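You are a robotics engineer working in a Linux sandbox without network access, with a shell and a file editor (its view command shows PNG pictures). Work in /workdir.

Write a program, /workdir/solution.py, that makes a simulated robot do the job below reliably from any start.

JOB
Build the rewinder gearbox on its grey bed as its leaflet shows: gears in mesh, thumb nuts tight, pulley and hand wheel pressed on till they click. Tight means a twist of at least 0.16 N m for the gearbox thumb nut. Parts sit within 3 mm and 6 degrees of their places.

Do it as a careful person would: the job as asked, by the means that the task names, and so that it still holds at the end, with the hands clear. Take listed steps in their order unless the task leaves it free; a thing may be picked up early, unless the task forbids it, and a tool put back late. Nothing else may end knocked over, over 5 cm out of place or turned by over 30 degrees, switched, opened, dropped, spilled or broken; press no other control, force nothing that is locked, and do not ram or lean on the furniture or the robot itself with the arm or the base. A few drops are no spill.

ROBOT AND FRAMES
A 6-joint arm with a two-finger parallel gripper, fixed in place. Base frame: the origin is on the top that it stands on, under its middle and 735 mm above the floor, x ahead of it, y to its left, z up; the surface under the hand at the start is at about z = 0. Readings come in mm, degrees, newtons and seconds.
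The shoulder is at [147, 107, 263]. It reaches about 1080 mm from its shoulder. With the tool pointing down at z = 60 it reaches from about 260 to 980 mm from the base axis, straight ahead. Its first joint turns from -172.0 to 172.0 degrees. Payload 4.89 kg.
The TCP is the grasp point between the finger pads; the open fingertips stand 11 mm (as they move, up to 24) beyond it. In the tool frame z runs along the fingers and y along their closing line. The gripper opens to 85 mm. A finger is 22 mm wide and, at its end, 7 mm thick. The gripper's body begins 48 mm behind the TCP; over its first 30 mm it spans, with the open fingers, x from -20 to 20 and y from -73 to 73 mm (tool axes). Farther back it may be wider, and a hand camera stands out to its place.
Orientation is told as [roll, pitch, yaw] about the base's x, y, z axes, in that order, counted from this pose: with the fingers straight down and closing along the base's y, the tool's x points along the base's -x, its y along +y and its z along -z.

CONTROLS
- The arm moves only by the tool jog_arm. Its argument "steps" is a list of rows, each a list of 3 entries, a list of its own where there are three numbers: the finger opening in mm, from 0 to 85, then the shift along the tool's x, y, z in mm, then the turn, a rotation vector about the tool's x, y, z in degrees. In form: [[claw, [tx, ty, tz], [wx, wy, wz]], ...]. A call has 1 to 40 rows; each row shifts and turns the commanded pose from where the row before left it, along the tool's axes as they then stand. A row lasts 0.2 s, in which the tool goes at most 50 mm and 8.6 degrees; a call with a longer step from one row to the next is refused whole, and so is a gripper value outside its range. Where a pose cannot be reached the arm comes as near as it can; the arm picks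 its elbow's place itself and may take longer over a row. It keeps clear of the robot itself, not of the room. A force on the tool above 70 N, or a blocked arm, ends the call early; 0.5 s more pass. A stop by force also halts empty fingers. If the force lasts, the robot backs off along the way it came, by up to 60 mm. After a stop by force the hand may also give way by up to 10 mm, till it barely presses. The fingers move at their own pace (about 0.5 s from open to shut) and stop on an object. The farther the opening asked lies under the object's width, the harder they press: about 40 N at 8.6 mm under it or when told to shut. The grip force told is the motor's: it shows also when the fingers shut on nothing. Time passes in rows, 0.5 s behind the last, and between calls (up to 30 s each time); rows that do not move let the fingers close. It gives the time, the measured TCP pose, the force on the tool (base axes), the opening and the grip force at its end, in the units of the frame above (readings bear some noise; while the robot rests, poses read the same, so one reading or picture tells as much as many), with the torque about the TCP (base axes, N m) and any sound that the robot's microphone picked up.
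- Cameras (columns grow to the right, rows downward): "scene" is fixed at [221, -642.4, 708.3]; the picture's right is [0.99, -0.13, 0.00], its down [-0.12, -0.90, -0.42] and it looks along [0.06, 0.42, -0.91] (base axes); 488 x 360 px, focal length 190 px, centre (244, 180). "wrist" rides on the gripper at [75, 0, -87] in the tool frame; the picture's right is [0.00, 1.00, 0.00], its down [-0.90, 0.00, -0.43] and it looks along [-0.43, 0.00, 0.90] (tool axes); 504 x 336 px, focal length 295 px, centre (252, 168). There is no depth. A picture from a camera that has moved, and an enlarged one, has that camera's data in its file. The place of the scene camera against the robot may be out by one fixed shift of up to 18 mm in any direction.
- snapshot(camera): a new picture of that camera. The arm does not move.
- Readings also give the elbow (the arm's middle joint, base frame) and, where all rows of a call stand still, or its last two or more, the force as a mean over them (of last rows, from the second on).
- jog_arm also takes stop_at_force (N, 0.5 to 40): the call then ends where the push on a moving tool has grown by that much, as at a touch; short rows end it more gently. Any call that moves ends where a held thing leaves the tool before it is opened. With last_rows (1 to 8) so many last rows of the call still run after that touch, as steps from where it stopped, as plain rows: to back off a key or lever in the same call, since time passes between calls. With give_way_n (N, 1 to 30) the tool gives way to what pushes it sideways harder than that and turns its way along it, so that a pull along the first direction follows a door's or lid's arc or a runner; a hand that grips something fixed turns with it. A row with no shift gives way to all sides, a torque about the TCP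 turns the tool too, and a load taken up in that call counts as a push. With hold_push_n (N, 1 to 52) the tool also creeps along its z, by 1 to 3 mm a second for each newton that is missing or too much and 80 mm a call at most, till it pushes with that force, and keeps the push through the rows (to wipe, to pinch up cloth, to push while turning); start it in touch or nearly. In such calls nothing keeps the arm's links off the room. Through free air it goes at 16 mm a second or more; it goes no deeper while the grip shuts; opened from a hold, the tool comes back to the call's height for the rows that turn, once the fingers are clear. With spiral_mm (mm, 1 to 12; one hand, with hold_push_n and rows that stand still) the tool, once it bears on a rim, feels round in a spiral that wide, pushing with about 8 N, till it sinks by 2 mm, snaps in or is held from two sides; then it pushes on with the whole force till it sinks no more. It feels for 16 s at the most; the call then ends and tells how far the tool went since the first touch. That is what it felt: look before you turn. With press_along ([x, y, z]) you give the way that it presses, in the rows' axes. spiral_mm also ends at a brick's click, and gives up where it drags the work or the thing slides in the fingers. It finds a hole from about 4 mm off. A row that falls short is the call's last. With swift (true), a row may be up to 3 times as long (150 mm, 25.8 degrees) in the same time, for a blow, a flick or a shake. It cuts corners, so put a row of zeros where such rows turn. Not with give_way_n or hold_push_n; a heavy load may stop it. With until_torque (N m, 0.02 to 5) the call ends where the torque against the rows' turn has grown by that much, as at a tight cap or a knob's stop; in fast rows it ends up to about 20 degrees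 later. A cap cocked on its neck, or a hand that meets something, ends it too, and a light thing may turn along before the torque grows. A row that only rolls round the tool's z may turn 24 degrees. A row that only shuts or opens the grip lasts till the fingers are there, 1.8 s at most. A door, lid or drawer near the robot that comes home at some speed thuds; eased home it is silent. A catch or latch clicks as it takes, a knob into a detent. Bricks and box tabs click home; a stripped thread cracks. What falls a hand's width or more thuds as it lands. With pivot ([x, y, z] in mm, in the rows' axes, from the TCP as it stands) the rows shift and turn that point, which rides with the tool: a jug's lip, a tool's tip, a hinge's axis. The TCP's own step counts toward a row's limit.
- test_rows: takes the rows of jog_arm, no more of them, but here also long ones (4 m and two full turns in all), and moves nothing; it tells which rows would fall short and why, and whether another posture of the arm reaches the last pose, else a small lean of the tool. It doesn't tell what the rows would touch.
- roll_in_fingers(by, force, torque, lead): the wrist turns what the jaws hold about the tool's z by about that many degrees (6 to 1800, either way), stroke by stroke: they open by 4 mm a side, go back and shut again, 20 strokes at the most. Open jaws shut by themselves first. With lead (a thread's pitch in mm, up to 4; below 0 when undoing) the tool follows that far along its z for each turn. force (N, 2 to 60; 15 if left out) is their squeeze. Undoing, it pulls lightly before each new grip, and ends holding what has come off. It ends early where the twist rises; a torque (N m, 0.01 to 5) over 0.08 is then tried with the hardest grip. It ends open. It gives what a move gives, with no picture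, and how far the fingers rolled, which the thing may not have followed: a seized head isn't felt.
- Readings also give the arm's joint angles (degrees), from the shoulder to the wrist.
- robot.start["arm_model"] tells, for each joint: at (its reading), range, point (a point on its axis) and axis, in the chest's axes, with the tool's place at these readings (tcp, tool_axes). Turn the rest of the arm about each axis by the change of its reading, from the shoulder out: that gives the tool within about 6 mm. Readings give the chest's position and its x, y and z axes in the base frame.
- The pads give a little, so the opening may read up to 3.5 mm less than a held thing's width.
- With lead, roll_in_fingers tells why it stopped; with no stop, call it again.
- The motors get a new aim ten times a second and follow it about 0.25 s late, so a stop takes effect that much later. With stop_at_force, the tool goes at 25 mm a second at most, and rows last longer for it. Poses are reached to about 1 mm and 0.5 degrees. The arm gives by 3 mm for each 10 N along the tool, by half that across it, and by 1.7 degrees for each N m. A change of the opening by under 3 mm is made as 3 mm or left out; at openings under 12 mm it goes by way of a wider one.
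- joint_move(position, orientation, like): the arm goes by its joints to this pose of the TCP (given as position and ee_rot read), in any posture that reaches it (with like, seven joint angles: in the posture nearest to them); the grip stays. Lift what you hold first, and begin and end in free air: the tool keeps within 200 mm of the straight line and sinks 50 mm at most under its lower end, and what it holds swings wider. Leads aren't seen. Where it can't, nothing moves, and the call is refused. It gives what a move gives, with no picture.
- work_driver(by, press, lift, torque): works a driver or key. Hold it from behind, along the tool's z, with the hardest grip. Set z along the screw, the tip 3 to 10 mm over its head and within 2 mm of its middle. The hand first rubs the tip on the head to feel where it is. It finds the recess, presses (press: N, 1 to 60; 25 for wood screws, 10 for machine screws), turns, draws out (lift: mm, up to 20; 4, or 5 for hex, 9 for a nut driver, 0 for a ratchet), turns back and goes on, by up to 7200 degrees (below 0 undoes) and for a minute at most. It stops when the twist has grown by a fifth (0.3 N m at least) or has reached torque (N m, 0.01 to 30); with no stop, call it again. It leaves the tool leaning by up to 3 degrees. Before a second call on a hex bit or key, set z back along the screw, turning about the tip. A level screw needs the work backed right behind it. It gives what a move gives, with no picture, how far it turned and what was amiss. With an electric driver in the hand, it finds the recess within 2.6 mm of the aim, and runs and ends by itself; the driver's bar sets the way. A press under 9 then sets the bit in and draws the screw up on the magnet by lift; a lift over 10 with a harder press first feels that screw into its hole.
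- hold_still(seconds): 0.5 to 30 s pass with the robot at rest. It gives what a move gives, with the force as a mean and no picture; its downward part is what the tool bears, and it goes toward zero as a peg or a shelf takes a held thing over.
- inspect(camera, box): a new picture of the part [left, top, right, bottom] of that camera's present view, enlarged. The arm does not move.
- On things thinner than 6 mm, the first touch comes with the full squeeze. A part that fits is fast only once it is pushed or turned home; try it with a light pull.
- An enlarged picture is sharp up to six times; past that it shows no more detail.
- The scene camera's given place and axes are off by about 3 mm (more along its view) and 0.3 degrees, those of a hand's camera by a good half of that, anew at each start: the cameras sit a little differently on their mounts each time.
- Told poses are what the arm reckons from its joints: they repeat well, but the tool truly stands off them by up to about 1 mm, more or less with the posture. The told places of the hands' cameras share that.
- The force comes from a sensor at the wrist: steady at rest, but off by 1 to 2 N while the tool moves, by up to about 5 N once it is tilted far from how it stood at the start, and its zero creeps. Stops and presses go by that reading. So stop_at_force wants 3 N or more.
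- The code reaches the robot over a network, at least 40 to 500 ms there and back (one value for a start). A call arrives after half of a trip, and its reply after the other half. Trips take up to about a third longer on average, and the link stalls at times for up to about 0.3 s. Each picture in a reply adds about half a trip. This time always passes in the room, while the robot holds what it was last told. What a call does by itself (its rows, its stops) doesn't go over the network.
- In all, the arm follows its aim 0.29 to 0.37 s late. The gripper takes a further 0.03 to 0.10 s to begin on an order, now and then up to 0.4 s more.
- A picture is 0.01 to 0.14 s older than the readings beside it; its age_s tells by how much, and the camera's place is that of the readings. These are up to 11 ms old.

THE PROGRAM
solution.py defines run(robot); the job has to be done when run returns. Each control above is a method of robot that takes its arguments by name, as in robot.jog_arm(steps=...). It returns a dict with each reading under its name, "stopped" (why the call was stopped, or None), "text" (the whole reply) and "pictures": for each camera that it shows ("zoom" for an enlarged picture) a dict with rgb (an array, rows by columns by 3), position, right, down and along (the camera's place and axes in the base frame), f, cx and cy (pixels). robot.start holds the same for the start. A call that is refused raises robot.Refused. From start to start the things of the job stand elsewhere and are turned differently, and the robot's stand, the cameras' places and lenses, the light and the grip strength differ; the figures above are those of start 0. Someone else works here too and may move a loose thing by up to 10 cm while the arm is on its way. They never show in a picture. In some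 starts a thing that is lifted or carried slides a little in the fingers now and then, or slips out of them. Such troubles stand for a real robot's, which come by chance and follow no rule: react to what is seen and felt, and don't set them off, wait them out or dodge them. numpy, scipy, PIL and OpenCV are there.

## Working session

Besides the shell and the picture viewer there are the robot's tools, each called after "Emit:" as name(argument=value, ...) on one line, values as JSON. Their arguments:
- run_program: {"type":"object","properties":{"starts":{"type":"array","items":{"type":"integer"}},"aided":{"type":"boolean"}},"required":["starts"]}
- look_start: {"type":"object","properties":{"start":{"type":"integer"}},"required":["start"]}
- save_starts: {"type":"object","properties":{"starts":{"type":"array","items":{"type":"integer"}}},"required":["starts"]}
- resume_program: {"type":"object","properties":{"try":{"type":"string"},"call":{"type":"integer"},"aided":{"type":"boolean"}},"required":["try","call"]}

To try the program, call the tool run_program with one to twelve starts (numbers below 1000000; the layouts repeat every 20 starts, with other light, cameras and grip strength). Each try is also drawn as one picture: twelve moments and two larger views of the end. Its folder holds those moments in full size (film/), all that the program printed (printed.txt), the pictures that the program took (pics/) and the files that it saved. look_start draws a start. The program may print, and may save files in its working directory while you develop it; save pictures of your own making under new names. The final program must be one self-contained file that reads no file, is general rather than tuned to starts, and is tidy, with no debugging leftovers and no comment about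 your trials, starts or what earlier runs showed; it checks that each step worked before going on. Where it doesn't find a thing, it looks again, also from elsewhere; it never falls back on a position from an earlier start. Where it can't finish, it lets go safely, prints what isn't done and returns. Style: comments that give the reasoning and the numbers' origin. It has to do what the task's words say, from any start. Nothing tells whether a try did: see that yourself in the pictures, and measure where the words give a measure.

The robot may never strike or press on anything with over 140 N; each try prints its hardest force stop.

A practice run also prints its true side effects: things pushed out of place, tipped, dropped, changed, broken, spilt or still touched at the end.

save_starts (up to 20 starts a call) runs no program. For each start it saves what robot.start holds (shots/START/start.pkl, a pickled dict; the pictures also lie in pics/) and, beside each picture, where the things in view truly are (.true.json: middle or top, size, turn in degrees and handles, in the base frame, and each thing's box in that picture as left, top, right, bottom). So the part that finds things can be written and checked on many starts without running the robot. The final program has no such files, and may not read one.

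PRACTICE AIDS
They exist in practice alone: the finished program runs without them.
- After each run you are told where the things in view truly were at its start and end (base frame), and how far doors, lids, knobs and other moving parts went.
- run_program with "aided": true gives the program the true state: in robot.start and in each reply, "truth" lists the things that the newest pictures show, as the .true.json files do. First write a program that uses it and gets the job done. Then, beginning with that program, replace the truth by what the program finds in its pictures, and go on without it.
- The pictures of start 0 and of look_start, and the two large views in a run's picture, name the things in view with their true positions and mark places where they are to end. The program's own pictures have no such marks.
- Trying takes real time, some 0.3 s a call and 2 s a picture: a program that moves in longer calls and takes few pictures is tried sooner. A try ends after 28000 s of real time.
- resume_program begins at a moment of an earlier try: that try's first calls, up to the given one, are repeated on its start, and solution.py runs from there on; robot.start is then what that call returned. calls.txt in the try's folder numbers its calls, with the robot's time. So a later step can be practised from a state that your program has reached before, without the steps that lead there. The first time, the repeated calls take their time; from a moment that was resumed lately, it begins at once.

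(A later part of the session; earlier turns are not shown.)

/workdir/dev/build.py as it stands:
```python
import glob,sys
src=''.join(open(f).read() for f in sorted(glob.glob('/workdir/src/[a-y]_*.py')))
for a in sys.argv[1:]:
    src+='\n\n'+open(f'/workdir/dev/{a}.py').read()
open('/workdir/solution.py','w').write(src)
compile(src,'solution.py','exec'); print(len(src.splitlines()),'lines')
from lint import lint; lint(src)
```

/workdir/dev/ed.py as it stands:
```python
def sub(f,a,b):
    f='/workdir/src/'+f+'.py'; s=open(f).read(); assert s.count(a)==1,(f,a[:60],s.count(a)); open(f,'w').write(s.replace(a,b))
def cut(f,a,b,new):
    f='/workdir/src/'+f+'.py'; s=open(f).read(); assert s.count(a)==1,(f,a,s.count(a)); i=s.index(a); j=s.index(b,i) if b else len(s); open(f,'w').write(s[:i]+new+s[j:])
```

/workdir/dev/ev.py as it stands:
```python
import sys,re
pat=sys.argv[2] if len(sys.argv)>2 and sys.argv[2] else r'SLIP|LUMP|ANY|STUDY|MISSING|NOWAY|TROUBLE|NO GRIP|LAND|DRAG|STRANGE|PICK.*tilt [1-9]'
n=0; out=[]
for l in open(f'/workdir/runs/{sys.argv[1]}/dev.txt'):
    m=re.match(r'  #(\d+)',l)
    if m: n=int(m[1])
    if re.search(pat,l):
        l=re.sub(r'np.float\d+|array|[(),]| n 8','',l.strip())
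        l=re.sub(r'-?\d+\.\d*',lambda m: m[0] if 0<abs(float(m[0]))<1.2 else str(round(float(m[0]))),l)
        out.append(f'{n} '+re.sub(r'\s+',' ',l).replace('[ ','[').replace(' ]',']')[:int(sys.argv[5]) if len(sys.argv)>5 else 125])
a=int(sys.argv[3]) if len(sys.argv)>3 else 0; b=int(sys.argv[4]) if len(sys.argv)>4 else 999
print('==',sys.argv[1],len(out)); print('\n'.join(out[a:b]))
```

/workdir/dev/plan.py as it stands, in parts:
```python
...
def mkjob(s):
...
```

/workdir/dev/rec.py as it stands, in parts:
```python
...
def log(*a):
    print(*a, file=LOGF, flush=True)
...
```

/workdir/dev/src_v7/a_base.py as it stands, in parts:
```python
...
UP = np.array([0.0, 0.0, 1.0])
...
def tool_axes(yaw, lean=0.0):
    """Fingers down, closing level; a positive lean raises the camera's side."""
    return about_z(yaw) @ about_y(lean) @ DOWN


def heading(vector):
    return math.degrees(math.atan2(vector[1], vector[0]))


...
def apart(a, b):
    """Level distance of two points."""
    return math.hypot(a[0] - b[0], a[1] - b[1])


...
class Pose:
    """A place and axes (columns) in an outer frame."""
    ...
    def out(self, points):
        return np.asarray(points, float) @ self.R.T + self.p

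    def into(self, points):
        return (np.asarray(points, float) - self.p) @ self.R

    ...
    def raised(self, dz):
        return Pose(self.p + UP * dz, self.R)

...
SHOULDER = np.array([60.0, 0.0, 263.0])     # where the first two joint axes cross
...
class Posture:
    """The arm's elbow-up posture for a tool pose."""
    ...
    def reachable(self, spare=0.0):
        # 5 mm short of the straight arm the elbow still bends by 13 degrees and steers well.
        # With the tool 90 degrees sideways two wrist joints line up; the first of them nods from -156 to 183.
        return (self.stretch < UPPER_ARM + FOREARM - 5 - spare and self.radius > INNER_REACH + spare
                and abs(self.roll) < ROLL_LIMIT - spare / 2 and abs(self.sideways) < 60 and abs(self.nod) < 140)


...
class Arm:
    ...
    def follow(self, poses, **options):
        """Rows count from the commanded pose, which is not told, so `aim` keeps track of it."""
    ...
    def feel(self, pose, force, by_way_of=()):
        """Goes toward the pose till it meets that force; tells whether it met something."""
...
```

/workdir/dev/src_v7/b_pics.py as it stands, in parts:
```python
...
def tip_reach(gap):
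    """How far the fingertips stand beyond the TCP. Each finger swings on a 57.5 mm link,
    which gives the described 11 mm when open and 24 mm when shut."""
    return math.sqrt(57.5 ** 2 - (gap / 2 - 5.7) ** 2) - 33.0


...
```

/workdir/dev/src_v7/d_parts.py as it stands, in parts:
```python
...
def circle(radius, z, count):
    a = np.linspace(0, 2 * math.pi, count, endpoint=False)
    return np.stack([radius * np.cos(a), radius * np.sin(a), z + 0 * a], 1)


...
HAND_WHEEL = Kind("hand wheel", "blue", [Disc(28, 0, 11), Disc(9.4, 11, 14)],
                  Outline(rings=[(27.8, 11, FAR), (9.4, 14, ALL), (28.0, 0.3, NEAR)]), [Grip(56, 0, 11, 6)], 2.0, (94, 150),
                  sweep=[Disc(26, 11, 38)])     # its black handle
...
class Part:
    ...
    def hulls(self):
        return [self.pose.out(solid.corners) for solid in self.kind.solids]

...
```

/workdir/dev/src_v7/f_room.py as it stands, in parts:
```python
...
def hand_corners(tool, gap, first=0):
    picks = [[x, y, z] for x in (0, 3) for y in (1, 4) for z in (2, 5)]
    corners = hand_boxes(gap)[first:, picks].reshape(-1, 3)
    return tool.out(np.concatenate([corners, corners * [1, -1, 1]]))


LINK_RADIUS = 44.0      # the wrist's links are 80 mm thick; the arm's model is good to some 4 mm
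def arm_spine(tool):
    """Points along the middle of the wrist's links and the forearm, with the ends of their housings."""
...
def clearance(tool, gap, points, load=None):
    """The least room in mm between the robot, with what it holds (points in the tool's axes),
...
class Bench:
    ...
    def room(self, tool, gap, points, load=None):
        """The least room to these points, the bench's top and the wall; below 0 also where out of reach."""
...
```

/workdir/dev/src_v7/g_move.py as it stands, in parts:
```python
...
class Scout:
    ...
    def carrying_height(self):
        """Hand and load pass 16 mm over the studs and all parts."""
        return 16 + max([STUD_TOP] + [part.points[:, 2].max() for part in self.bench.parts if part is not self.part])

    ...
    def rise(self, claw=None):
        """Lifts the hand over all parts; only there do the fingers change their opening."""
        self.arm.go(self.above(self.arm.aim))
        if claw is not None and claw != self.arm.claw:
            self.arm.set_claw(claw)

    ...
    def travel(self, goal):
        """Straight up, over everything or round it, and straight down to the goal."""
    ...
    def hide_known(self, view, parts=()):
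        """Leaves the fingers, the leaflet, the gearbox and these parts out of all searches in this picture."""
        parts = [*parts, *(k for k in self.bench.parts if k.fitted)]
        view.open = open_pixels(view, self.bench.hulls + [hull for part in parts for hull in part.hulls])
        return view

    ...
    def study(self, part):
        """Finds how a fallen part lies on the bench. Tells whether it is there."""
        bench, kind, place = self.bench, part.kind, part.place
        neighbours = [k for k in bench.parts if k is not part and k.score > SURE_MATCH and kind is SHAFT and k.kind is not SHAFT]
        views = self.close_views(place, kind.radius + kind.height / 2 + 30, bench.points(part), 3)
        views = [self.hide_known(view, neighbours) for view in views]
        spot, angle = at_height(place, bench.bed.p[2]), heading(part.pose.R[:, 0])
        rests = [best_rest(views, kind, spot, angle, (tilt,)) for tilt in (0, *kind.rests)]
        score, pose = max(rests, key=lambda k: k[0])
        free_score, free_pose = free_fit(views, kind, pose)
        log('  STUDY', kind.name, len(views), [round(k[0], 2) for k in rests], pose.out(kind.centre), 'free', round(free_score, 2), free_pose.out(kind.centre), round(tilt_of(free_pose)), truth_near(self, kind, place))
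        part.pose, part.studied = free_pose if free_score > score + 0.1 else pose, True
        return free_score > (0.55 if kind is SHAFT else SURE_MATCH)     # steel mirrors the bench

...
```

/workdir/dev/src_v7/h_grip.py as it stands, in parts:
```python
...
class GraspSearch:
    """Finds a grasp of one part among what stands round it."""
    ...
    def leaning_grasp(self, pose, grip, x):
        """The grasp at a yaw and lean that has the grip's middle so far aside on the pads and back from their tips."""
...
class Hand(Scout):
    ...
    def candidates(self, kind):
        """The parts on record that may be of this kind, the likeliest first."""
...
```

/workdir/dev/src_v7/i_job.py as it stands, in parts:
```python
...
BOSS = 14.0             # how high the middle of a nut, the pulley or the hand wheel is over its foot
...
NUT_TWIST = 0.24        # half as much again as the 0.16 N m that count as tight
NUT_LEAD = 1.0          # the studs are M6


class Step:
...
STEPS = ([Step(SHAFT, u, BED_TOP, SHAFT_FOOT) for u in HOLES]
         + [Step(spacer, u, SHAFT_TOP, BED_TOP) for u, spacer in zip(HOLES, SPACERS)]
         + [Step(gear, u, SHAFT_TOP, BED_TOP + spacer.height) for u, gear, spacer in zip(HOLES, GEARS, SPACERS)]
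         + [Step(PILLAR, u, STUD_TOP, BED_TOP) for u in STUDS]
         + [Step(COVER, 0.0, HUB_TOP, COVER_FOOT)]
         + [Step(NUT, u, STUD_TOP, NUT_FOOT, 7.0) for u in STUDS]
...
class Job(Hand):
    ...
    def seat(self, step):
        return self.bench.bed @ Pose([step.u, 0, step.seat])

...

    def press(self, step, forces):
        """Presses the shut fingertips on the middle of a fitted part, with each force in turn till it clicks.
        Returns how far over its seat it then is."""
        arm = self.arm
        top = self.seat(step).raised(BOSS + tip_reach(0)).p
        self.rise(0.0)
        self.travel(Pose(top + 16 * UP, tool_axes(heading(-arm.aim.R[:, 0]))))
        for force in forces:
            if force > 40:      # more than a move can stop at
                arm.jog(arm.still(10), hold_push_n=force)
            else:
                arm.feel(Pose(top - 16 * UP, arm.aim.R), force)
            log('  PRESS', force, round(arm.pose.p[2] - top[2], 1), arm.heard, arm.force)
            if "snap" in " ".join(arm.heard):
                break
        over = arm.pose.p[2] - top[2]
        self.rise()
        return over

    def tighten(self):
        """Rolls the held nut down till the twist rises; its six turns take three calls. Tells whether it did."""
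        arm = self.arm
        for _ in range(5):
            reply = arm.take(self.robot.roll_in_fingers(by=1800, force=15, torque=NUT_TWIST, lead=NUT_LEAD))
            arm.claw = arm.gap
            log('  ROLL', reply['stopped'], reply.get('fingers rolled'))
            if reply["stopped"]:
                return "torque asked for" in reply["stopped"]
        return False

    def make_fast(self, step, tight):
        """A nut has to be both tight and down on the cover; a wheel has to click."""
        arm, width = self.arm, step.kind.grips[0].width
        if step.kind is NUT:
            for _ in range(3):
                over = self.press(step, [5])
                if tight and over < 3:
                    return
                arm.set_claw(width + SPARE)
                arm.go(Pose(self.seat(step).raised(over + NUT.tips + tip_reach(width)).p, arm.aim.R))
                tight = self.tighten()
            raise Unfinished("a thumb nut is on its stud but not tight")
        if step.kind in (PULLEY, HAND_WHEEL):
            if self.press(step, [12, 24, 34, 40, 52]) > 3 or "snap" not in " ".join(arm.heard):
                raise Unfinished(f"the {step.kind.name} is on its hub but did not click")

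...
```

```bash
cd /workdir; cat > /tmp/t8.py <<'EOF'
import sys,time; sys.path.insert(0,'/workdir/dev')
from plan import *
j=mkjob(1); B=j.bench
for st in STEPS[:18]:
    c=j.candidates(st.kind)[0]; c.fitted=True; c.pose=B.bed@Pose([st.u,0,st.seat])
part=j.candidates(HAND_WHEEL)[0]
print(part.pose.p, apart(part.pose.p,SHOULDER), B.wall)
for p in (part.pose.p.copy(),[1077,-263,0],[1090,-330,0],[1080,-400,0]):
    part.pose=Pose(p); S=GraspSearch(B,part,j.carrying_height(),j.can_stand)
    print('---',np.round(p),round(apart(p,SHOULDER)),B.bed.into(p).round())
    grip=part.kind.grips[0]
    az=heading(np.array(p)-SHOULDER)
    for lean in (30,35,40,45,50,55,60):
        best=None
        for dy in range(-40,41,5):
          for s in (0,180):
            for aside in (-12,-8,-4,0,4,8,12):
                for back in (-6,-2,2,6,10,14):
                    for sg in (1,):
                        l=lean if s==0 else -lean
                        x=[az+dy+s,l,aside,back]
                        R=tool_axes(x[0],x[1])
                        g=S.leaning_grasp(part.pose,grip,x)
                        if best is None or g.merit>best[0].merit: best=(g,x)
        g,x=best; P=Posture(g.tool)
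        print(lean,np.round(x),round(g.merit,1),g.room,'reach',P.reachable(),round(P.stretch),'free',round(min(clearance(g.tool,68,S.swept),clearance(g.tool,63,part.points)),1),g.landing, 'room',round(B.room(g.tool,68,S.points),1),flush=True)
EOF
timeout 550 python /tmp/t8.py
```

```text
[1027.39 -340.05    0.  ] 1025.4185244285281 385.00000000000006
--- [1027. -340.    0.] 1025 [333. 231.   0.]
30 [-59.  30.  -8.   2.] -52.8 -50.0 reach False 1025 free 1.9 (np.float64(29.999999999999996), np.float64(0.0)) room -50.0
35 [-59.  35.  -8.   2.] -55.7 -50.0 reach False 1045 free 2.1 (np.float64(35.0), np.float64(0.0)) room -50.0
40 [-9. 40. -8.  2.] -61.6 -50.0 reach False 1099 free 2.5 (np.float64(40.0), np.float64(0.0)) room -50.0
45 [21. 45. -4.  6.] -65.2 -50.0 reach False 1080 free 2.3 (np.float64(45.0), np.float64(0.0)) room -50.0
50 [21. 50. -4.  6.] -67.3 -50.0 reach False 1099 free 2.9 (np.float64(50.0), np.float64(0.0)) room -50.0
55 [21. 55.  8. 14.] -69.8 -50.0 reach False 1117 free 3.5 (np.float64(55.0), np.float64(0.0)) room -50.0
60 [21. 60. 12. 14.] -72.6 -50.0 reach False 1136 free 3.5 (np.float64(59.99999999999999), np.float64(0.0)) room -50.0
--- [1077 -263    0] 1050 [313. 320.   0.]
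30 [-54.  30.  -8.   2.] -58.0 -50.0 reach False 1050 free 2.1 (np.float64(29.999999999999996), np.float64(0.0)) room -50.0
35 [-54.  35.  -8.   2.] -60.2 -50.0 reach False 1070 free 2.3 (np.float64(35.0), np.float64(0.0)) room -50.0
40 [-54.  40.  -8.   2.] -62.4 -50.0 reach False 1090 free 2.6 (np.float64(40.0), np.float64(0.0)) room -50.0
45 [-54.  45.  -4.   6.] -67.2 -50.0 reach False 1110 free 2.4 (np.float64(45.0), np.float64(0.0)) room -50.0
50 [26. 50. -4.  6.] -69.8 -50.0 reach False 1124 free 2.9 (np.float64(50.0), np.float64(0.0)) room -50.0
55 [26. 55.  8. 14.] -72.3 -50.0 reach False 1142 free 3.5 (np.float64(55.0), np.float64(0.0)) room -50.0
60 [26. 60. 12. 14.] -75.1 -50.0 reach False 1161 free 3.5 (np.float64(59.99999999999999), np.float64(0.0)) room -50.0
--- [1090 -330    0] 1082 [370. 282.   0.]
30 [-58.  30.  -8.   2.] -62.6 -50.0 reach False 1082 free 1.9 (np.float64(29.999999999999996), np.float64(0.0)) room -50.0
35 [22. 35. -8.  2.] -66.6 -50.0 reach False 1098 free 2.1 (np.float64(35.0), np.float64(0.0)) room -50.0
40 [22. 40. -8.  2.] -68.6 -50.0 reach False 1117 free 2.5 (np.float64(40.0), np.float64(0.0)) room -50.0
45 [22. 45. -4.  6.] -70.8 -50.0 reach False 1136 free 2.3 (np.float64(45.0), np.float64(0.0)) room -50.0
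50 [22. 50. -4.  6.] -72.9 -50.0 reach False 1155 free 3.0 (np.float64(50.0), np.float64(0.0)) room -50.0
55 [22. 55.  8. 14.] -75.4 -50.0 reach False 1174 free 3.5 (np.float64(55.0), np.float64(0.0)) room -50.0
60 [22. 60. 12. 14.] -78.2 -50.0 reach False 1192 free 3.5 (np.float64(59.99999999999999), np.float64(0.0)) room -50.0
--- [1080 -400    0] 1096 [412. 225.   0.]
30 [19. 30. -8.  2.] -61.5 -50.0 reach False 1093 free 2.3 (np.float64(29.999999999999996), np.float64(0.0)) room -50.0
35 [14. 35. -8.  2.] -67.4 -50.0 reach False 1120 free 2.1 (np.float64(35.0), np.float64(0.0)) room -50.0
40 [19. 40. -4.  6.] -70.0 -50.0 reach False 1132 free 2.3 (np.float64(40.0), np.float64(0.0)) room -50.0
45 [19. 45. -4.  6.] -72.1 -50.0 reach False 1150 free 2.6 (np.float64(45.0), np.float64(0.0)) room -50.0
50 [19. 50. -4.  6.] -74.3 -50.0 reach False 1169 free 3.0 (np.float64(50.0), np.float64(0.0)) room -50.0
55 [19. 55.  8. 14.] -76.8 -50.0 reach False 1188 free 3.5 (np.float64(55.0), np.float64(0.0)) room -50.0
60 [19. 60. 12. 14.] -79.6 -50.0 reach False 1206 free 3.5 (np.float64(59.99999999999999), np.float64(0.0)) room -50.0
```

```bash
cd /workdir; sed -i 's/l=lean if s==0 else -lean/l=-lean if s==0 else lean/' /tmp/t8.py; timeout 550 python /tmp/t8.py; python dev/ev.py 034_start21 'hand wheel|MISSING|STUDY|NO GRIP|NOWAY|TROUBLE' 0 30 220
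```

```text
[1027.39 -340.05    0.  ] 1025.4185244285281 385.00000000000006
--- [1027. -340.    0.] 1025 [333. 231.   0.]
30 [181.  30.   0.  10.] 35.5 5.101596620555881 reach True 812 free 2.5 (np.float64(29.999999999999996), np.float64(0.0)) room 5.1
35 [186.  35.  -8.   2.] 39.7 8.864069416364249 reach True 806 free 2.1 (np.float64(35.0), np.float64(0.0)) room 8.9
40 [186.  40.  -8.   2.] 37.2 6.553795762797932 reach True 796 free 2.5 (np.float64(40.0), np.float64(0.0)) room 6.6
45 [191.  45.  -8.   2.] 34.1 5.960491340878495 reach True 794 free 3.2 (np.float64(45.0), np.float64(0.0)) room 6.0
50 [201.  50.  -4.   6.] 29.8 1.8300682264022186 reach True 804 free 2.9 (np.float64(50.0), np.float64(0.0)) room 1.8
55 [201.  55.   8.  14.] 25.6 -0.5923009204741732 reach True 804 free 3.5 (np.float64(55.0), np.float64(0.0)) room -0.6
60 [201.  60.  12.  14.] 24.4 -0.5923009204741732 reach True 806 free 3.5 (np.float64(59.99999999999999), np.float64(0.0)) room -0.6
--- [1077 -263    0] 1050 [313. 320.   0.]
30 [ -9. -30.   4.   2.] -32.8 -50.0 reach False 831 free 2.5 (np.float64(-29.999999999999996), np.float64(0.0)) room -50.0
35 [-14. -35.  -4.  14.] -32.1 -50.0 reach False 819 free 2.6 (np.float64(-35.0), np.float64(0.0)) room -50.0
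40 [ -9. -40.  -4.  14.] -14.1 -32.54938126960725 reach True 810 free 2.5 (np.float64(-40.0), np.float64(0.0)) room -32.5
45 [176.  45.  -4.   6.] -17.0 -34.03246070978874 reach True 804 free 2.3 (np.float64(45.0), np.float64(0.0)) room -34.0
50 [176.  50.  -4.   6.] -15.3 -32.64050901471423 reach True 799 free 3.0 (np.float64(50.0), np.float64(0.0)) room -32.6
55 [186.  55.   4.  14.] -16.6 -32.11195229777838 reach True 806 free 2.5 (np.float64(55.0), np.float64(0.0)) room -32.1
60 [-29. -60.   4.   6.] -17.6 -32.104795288847825 reach True 806 free 3.5 (np.float64(-45.99999999999999), np.float64(14.0)) room -32.1
--- [1090 -330    0] 1082 [370. 282.   0.]
30 [-23. -30.   0.  10.] -35.8 -50.0 reach False 864 free 2.5 (np.float64(-29.999999999999996), np.float64(0.0)) room -50.0
35 [-23. -35.   0.  10.] -35.1 -50.0 reach False 852 free 2.6 (np.float64(-35.0), np.float64(0.0)) room -50.0
40 [-23. -40.   4.   6.] -34.6 -50.0 reach False 843 free 2.5 (np.float64(-40.0), np.float64(0.0)) room -50.0
45 [167.  45.  -4.   6.] -35.8 -50.0 reach False 834 free 2.6 (np.float64(45.0), np.float64(0.0)) room -50.0
50 [167.  50.  -4.   6.] -35.7 -50.0 reach False 829 free 3.0 (np.float64(50.0), np.float64(0.0)) room -50.0
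55 [167.  55.   8.  14.] -36.1 -50.0 reach False 827 free 3.5 (np.float64(55.0), np.float64(0.0)) room -50.0
60 [167.  60.  12.  14.] -37.1 -50.0 reach False 827 free 3.5 (np.float64(59.99999999999999), np.float64(0.0)) room -50.0
--- [1080 -400    0] 1096 [412. 225.   0.]
30 [-21. -30.   4.   2.] -37.3 -50.0 reach False 877 free 2.5 (np.float64(-29.999999999999996), np.float64(0.0)) room -50.0
35 [-26. -35.  -4.  14.] -36.7 -50.0 reach False 865 free 2.5 (np.float64(-35.0), np.float64(0.0)) room -50.0
40 [-26. -40.  -4.  14.] -36.2 -50.0 reach False 856 free 2.4 (np.float64(-40.0), np.float64(0.0)) room -50.0
45 [149.  45.  -4.   6.] -37.8 -50.0 reach False 852 free 2.3 (np.float64(45.0), np.float64(0.0)) room -50.0
50 [149.  50.  -4.   6.] -37.6 -50.0 reach False 847 free 2.9 (np.float64(50.0), np.float64(0.0)) room -50.0
55 [149.  55.   8.  14.] -38.0 -50.0 reach False 845 free 3.5 (np.float64(55.0), np.float64(0.0)) room -50.0
60 [149.  60.  12.  14.] -39.0 -50.0 reach False 845 free 3.5 (np.float64(59.99999999999999), np.float64(0.0)) room -50.0
== 034_start21 67
586 PICK hand wheel [1028 -339 5] tilt 0 lean 32 yaw -173 room 10 w 56
593 #593 snapshot hand wheel look
594 #594 inspect hand wheel look
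594 far hand wheel [1028 -340 -0.87] 0.73
596 #596 inspect hand wheel look
596 near hand wheel [0.04 -0.01 0] [1028 -340 -0.87] 0.71
603 NO GRIP
603 MISSING
608 #608 snapshot hand wheel look
611 #611 snapshot hand wheel look
614 #614 snapshot hand wheel look
615 STUDY hand wheel 0 [0 -0.03 -0.03] [1067 -275 5] free 0 [1067 -275 5] 0 []
615 MISSING
619 #619 snapshot hand wheel study
622 #622 snapshot hand wheel study
626 #626 snapshot hand wheel study
629 #629 snapshot hand wheel study
632 #632 snapshot hand wheel study
635 #635 snapshot hand wheel study
638 #638 snapshot hand wheel study
641 #641 snapshot hand wheel study
644 #644 snapshot hand wheel study
647 #647 snapshot hand wheel study
650 #650 snapshot hand wheel study
653 #653 snapshot hand wheel study
656 #656 snapshot hand wheel study
659 #659 snapshot hand wheel study
662 #662 snapshot hand wheel study
682 STUDY hand wheel 0 [0 -0.03 -0.03] [1066 -275 5] free 0 [1066 -275 5] 0 []
682 MISSING
```

```bash
cd /workdir; cat > /tmp/t9.py <<'EOF'
import sys,time; sys.path.insert(0,'/workdir/dev')
from plan import *
j=mkjob(1); B=j.bench
for st in STEPS[:18]:
    c=j.candidates(st.kind)[0]; c.fitted=True; c.pose=B.bed@Pose([st.u,0,st.seat])
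part=j.candidates(HAND_WHEEL)[0]
part.pose=Pose([1077,-263,0]); S=GraspSearch(B,part,j.carrying_height(),j.can_stand)
print(B.hulls[2].min(0),B.hulls[2].max(0))
for x in ([-9,-40,-4,14],[176,45,-4,6],[186,55,4,14]):
    g=S.leaning_grasp(part.pose,part.kind.grips[0],x); t=g.tool
    sp=arm_spine(t); pts=S.points
    d=cdist(pts,sp); i,k=np.unravel_index(d.argmin(),d.shape)
    print(x,'spine',round(d.min()-LINK_RADIUS),k,B.bed.into(pts[i]).round(),B.bed.into(sp[k]).round(),'wall',B.bed.into(hand_corners(t,68,2))[:,1].max().round(),(B.bed.into(sp)[:,1].max()+44).round())
dice=np.random.default_rng(0)
tops=np.concatenate([part.pose.out(circle(r,11,20)) for r in (18,24)])
best=[]
for top,yaw,lean in zip(dice.choice(tops,4000),dice.uniform(0,360,4000),dice.uniform(-60,60,4000)):
    R=tool_axes(yaw,lean); touch=Pose(top-R@[-11*np.sign(lean),0,tip_reach(0)],R)
    best.append((B.room(touch,0.,S.points),round(yaw),round(lean),top.round()))
for b in sorted(best,key=lambda k:-k[0])[:8]: print(b)
EOF
timeout 550 python /tmp/t9.py
```

```text
[ 602.04 -318.53    0.  ] [1041.77  106.32  265.  ]
[-9, -40, -4, 14] spine -33 3 [205. 233. 191.] [198. 237. 184.] wall 368.0 310.0
[176, 45, -4, 6] spine -33 3 [191. 221. 162.] [196. 218. 171.] wall 363.0 298.0
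[186, 55, 4, 14] spine -33 1 [234. 207. 118.] [227. 214. 112.] wall 349.0 275.0
(np.float64(-8.99629177466155), 201, 55, array([1063., -282.,   11.]))
(np.float64(-13.464361858289333), 22, -56, array([1058., -277.,   11.]))
(np.float64(-13.476938348259093), 200, 58, array([1063., -282.,   11.]))
(np.float64(-15.099225487575701), 193, 46, array([1071., -280.,   11.]))
(np.float64(-15.953589058582473), 199, 51, array([1062., -274.,   11.]))
(np.float64(-18.50934420101383), 17, -38, array([1054., -270.,   11.]))
(np.float64(-18.82940644686413), 21, -41, array([1053., -263.,   11.]))
(np.float64(-19.128730884170842), 15, -42, array([1062., -274.,   11.]))
```

```bash
cd /workdir; for s in 20 22 23 24 25 26 27 28 29 30 31; do python dev/ev.py 034_start$s 'PRESS (12|24|34|40|52)' 0 30 150; done; tail -30 runs/034_start26/calls.txt | cut -c1-260
```

```text
== 034_start20 3
598 PRESS 12 0.9 [] [-0.7 -0.4 2]
599 PRESS 24 -0.2 ['snap'] [0.1 0.5 4]
630 PRESS 12 -0.1 ['snap'] [-0.5 0.1 1.]
== 034_start22 4
610 PRESS 12 0.3 [] [-0.1 -0.1 2]
611 PRESS 24 -0.9 ['snap'] [-0.6 -0.7 3]
645 PRESS 12 0.4 [] [-0.2 -0.4 2]
646 PRESS 24 -0.6 ['snap'] [-0.5 -0.2 3]
== 034_start23 3
595 PRESS 12 1.0 [] [0.1 2 3]
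596 PRESS 24 -0.1 ['snap'] [0.1 1 2]
627 PRESS 12 0 ['snap'] [0.6 0.5 0.6]
== 034_start24 4
625 PRESS 12 0.2 [] [-0.4 0.7 2]
626 PRESS 24 -0.7 ['snap'] [-0.8 0 3]
676 PRESS 12 0.1 [] [-1. 0.2 2]
677 PRESS 24 -0.8 ['snap'] [-0.6 0 0.9]
== 034_start25 3
607 PRESS 12 1.1 [] [-0.4 0.7 3]
608 PRESS 24 0.1 ['snap'] [-0.2 -0.3 2]
640 PRESS 12 0.2 ['snap'] [0 0.1 -0.5]
== 034_start26 7
603 PRESS 12 0.2 [] [-0.9 0.3 3]
604 PRESS 24 -0.8 ['snap'] [-1 0.8 2]
636 PRESS 12 0.4 [] [-1 0.5 2]
637 PRESS 24 0.6 [] [-1. 1.1 2]
638 PRESS 34 0.6 [] [-2 1 4]
639 PRESS 40 -0.4 [] [-11 7 37]
640 PRESS 52 -0.7 ['snap'] [-2 2 2]
== 034_start27 3
582 PRESS 12 0.4 [] [-0.3 0.6 2]
583 PRESS 24 -1 ['snap'] [-0.2 0.5 2]
614 PRESS 12 -0.6 ['snap'] [-0.1 0 0.3]
== 034_start28 5
618 PRESS 12 0.3 [] [0.6 0.2 3]
619 PRESS 24 0.2 [] [0.6 0 5]
620 PRESS 34 -0.9 ['snap'] [0 0.4 7]
651 PRESS 12 0.4 [] [0 0.6 2]
652 PRESS 24 -0.8 ['snap'] [0.1 0.4 3]
== 034_start29 3
675 PRESS 12 0.5 [] [0.5 -0.1 2]
676 PRESS 24 -0.1 ['snap'] [0.1 0.8 1]
778 PRESS 12 -0.1 ['snap'] [0.5 0.7 0.4]
== 034_start30 4
556 PRESS 12 0.6 [] [-0.4 0.3 4]
557 PRESS 24 -0.7 ['snap'] [-0.9 0.7 6]
588 PRESS 12 0.2 [] [-0.4 -0.6 2]
589 PRESS 24 -0.7 ['snap'] [-0.4 -0.5 0.9]
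== 034_start31 4
590 PRESS 12 1.1 [] [0.3 0.2 2]
591 PRESS 24 -0.1 ['snap'] [0.2 0 3]
623 PRESS 12 0.9 [] [0.4 0.5 2]
624 PRESS 24 -0.2 ['snap'] [0 0.2 0.5]
616 1056.3 s jog_arm
617 1059.8 s jog_arm
618 1061.1 s jog_arm
619 1061.2 s inspect
620 1063.7 s jog_arm
621 1063.9 s test_rows
622 1064.0 s test_rows
623 1066.9 s jog_arm
624 1067.0 s inspect
625 1068.2 s jog_arm
626 1068.4 s inspect
627 1069.7 s jog_arm
628 1071.4 s jog_arm
629 1072.8 s jog_arm
630 1074.1 s jog_arm
631 1074.2 s inspect
632 1075.5 s jog_arm
633 1077.0 s jog_arm
634 1077.1 s test_rows
635 1079.4 s jog_arm
636 1081.3 s jog_arm
637 1082.8 s jog_arm
638 1084.4 s jog_arm
639 1086.0 s jog_arm
640 1087.0 s jog_arm
641 1088.2 s jog_arm
642 1089.3 s jog_arm
643 1091.1 s jog_arm
644 1091.2 s test_rows
645 1094.2 s jog_arm
```

```bash
cd /workdir; cat > /tmp/e1.py <<'EOF'
import sys; sys.path.insert(0,'/workdir/dev')
from ed import *
sub('g_move','''        views = [self.hide_known(view, neighbours) for view in views]
        spot, angle''','''        if len(views) < 2 and part.upright:     # far out; a standing part is measured again at the grasp
            part.studied = True
            return True
        views = [self.hide_known(view, neighbours) for view in views]
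        spot, angle''')
cut('i_job','    def press(self, step, forces):','    def tighten(self):','''    def press(self, step, force):
        """Sets the shut fingertips on the middle of a fitted part and presses harder and harder, till it clicks
        or bears that force. Returns how far over its seat it then is."""
        arm = self.arm
        top = self.seat(step).raised(BOSS + tip_reach(0)).p
        self.rise(0.0)
        self.travel(Pose(top + 16 * UP, tool_axes(heading(-arm.aim.R[:, 0]))))
        arm.feel(Pose(top - 6 * UP, arm.aim.R), 5)
        for _ in range(int(force / 4)):
            if self.clicked() or arm.force[2] > force:
                break
            arm.follow([arm.aim.raised(-2.5)])      # the arm gives, so this adds 6 to 8 N
            log('  PRESS', round(arm.pose.p[2] - top[2], 1), arm.heard, arm.force)
        over = arm.pose.p[2] - top[2]
        self.rise()
        return over

    def clicked(self):
        return "snap" in " ".join(self.arm.heard)

''')
sub('i_job','over = self.press(step, [5])','over = self.press(step, 0)')
sub('i_job','''if self.press(step, [12, 24, 34, 40, 52]) > 3 or "snap" not in " ".join(arm.heard):''','''if self.press(step, PRESS) > 3 or not self.clicked():''')
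sub('i_job','''NUT_LEAD = 1.0          # the studs are M6
''','''NUT_LEAD = 1.0          # the studs are M6
PRESS = 52.0            # push fits take up to 45 N
''')
EOF
cat dev/ed.py; python /tmp/e1.py; sed -n '/def press/,/def tighten/p' src/i_job.py; python dev/build.py rec z_run; cat dev/z_run.py
```

```text
def sub(f,a,b):
    f='/workdir/src/'+f+'.py'; s=open(f).read(); assert s.count(a)==1,(f,a[:60],s.count(a)); open(f,'w').write(s.replace(a,b))
def cut(f,a,b,new):
    f='/workdir/src/'+f+'.py'; s=open(f).read(); assert s.count(a)==1,(f,a,s.count(a)); i=s.index(a); j=s.index(b,i) if b else len(s); open(f,'w').write(s[:i]+new+s[j:])
    def press(self, step, force):
        """Sets the shut fingertips on the middle of a fitted part and presses harder and harder, till it clicks
        or bears that force. Returns how far over its seat it then is."""
        arm = self.arm
        top = self.seat(step).raised(BOSS + tip_reach(0)).p
        self.rise(0.0)
        self.travel(Pose(top + 16 * UP, tool_axes(heading(-arm.aim.R[:, 0]))))
        arm.feel(Pose(top - 6 * UP, arm.aim.R), 5)
        for _ in range(int(force / 4)):
            if self.clicked() or arm.force[2] > force:
                break
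            arm.follow([arm.aim.raised(-2.5)])      # the arm gives, so this adds 6 to 8 N
            log('  PRESS', round(arm.pose.p[2] - top[2], 1), arm.heard, arm.force)
        over = arm.pose.p[2] - top[2]
        self.rise()
        return over

    def clicked(self):
        return "snap" in " ".join(self.arm.heard)

    def tighten(self):
2310 lines
def run(robot):
    robot = Rec(robot); job = Job(robot)
    try:
        job.build(); print('done')
    except Exception as e:
        print(repr(e)); log(traceback.format_exc())
    try: job.withdraw()
    except Exception as e:
        print(repr(e)); log(traceback.format_exc())
    robot.save(mount=(job.eye.mount.p, job.eye.mount.R), wood=job.eye.wood, **(dict(bed=(job.bench.bed.p, job.bench.bed.R)) if job.bench else {}))
```

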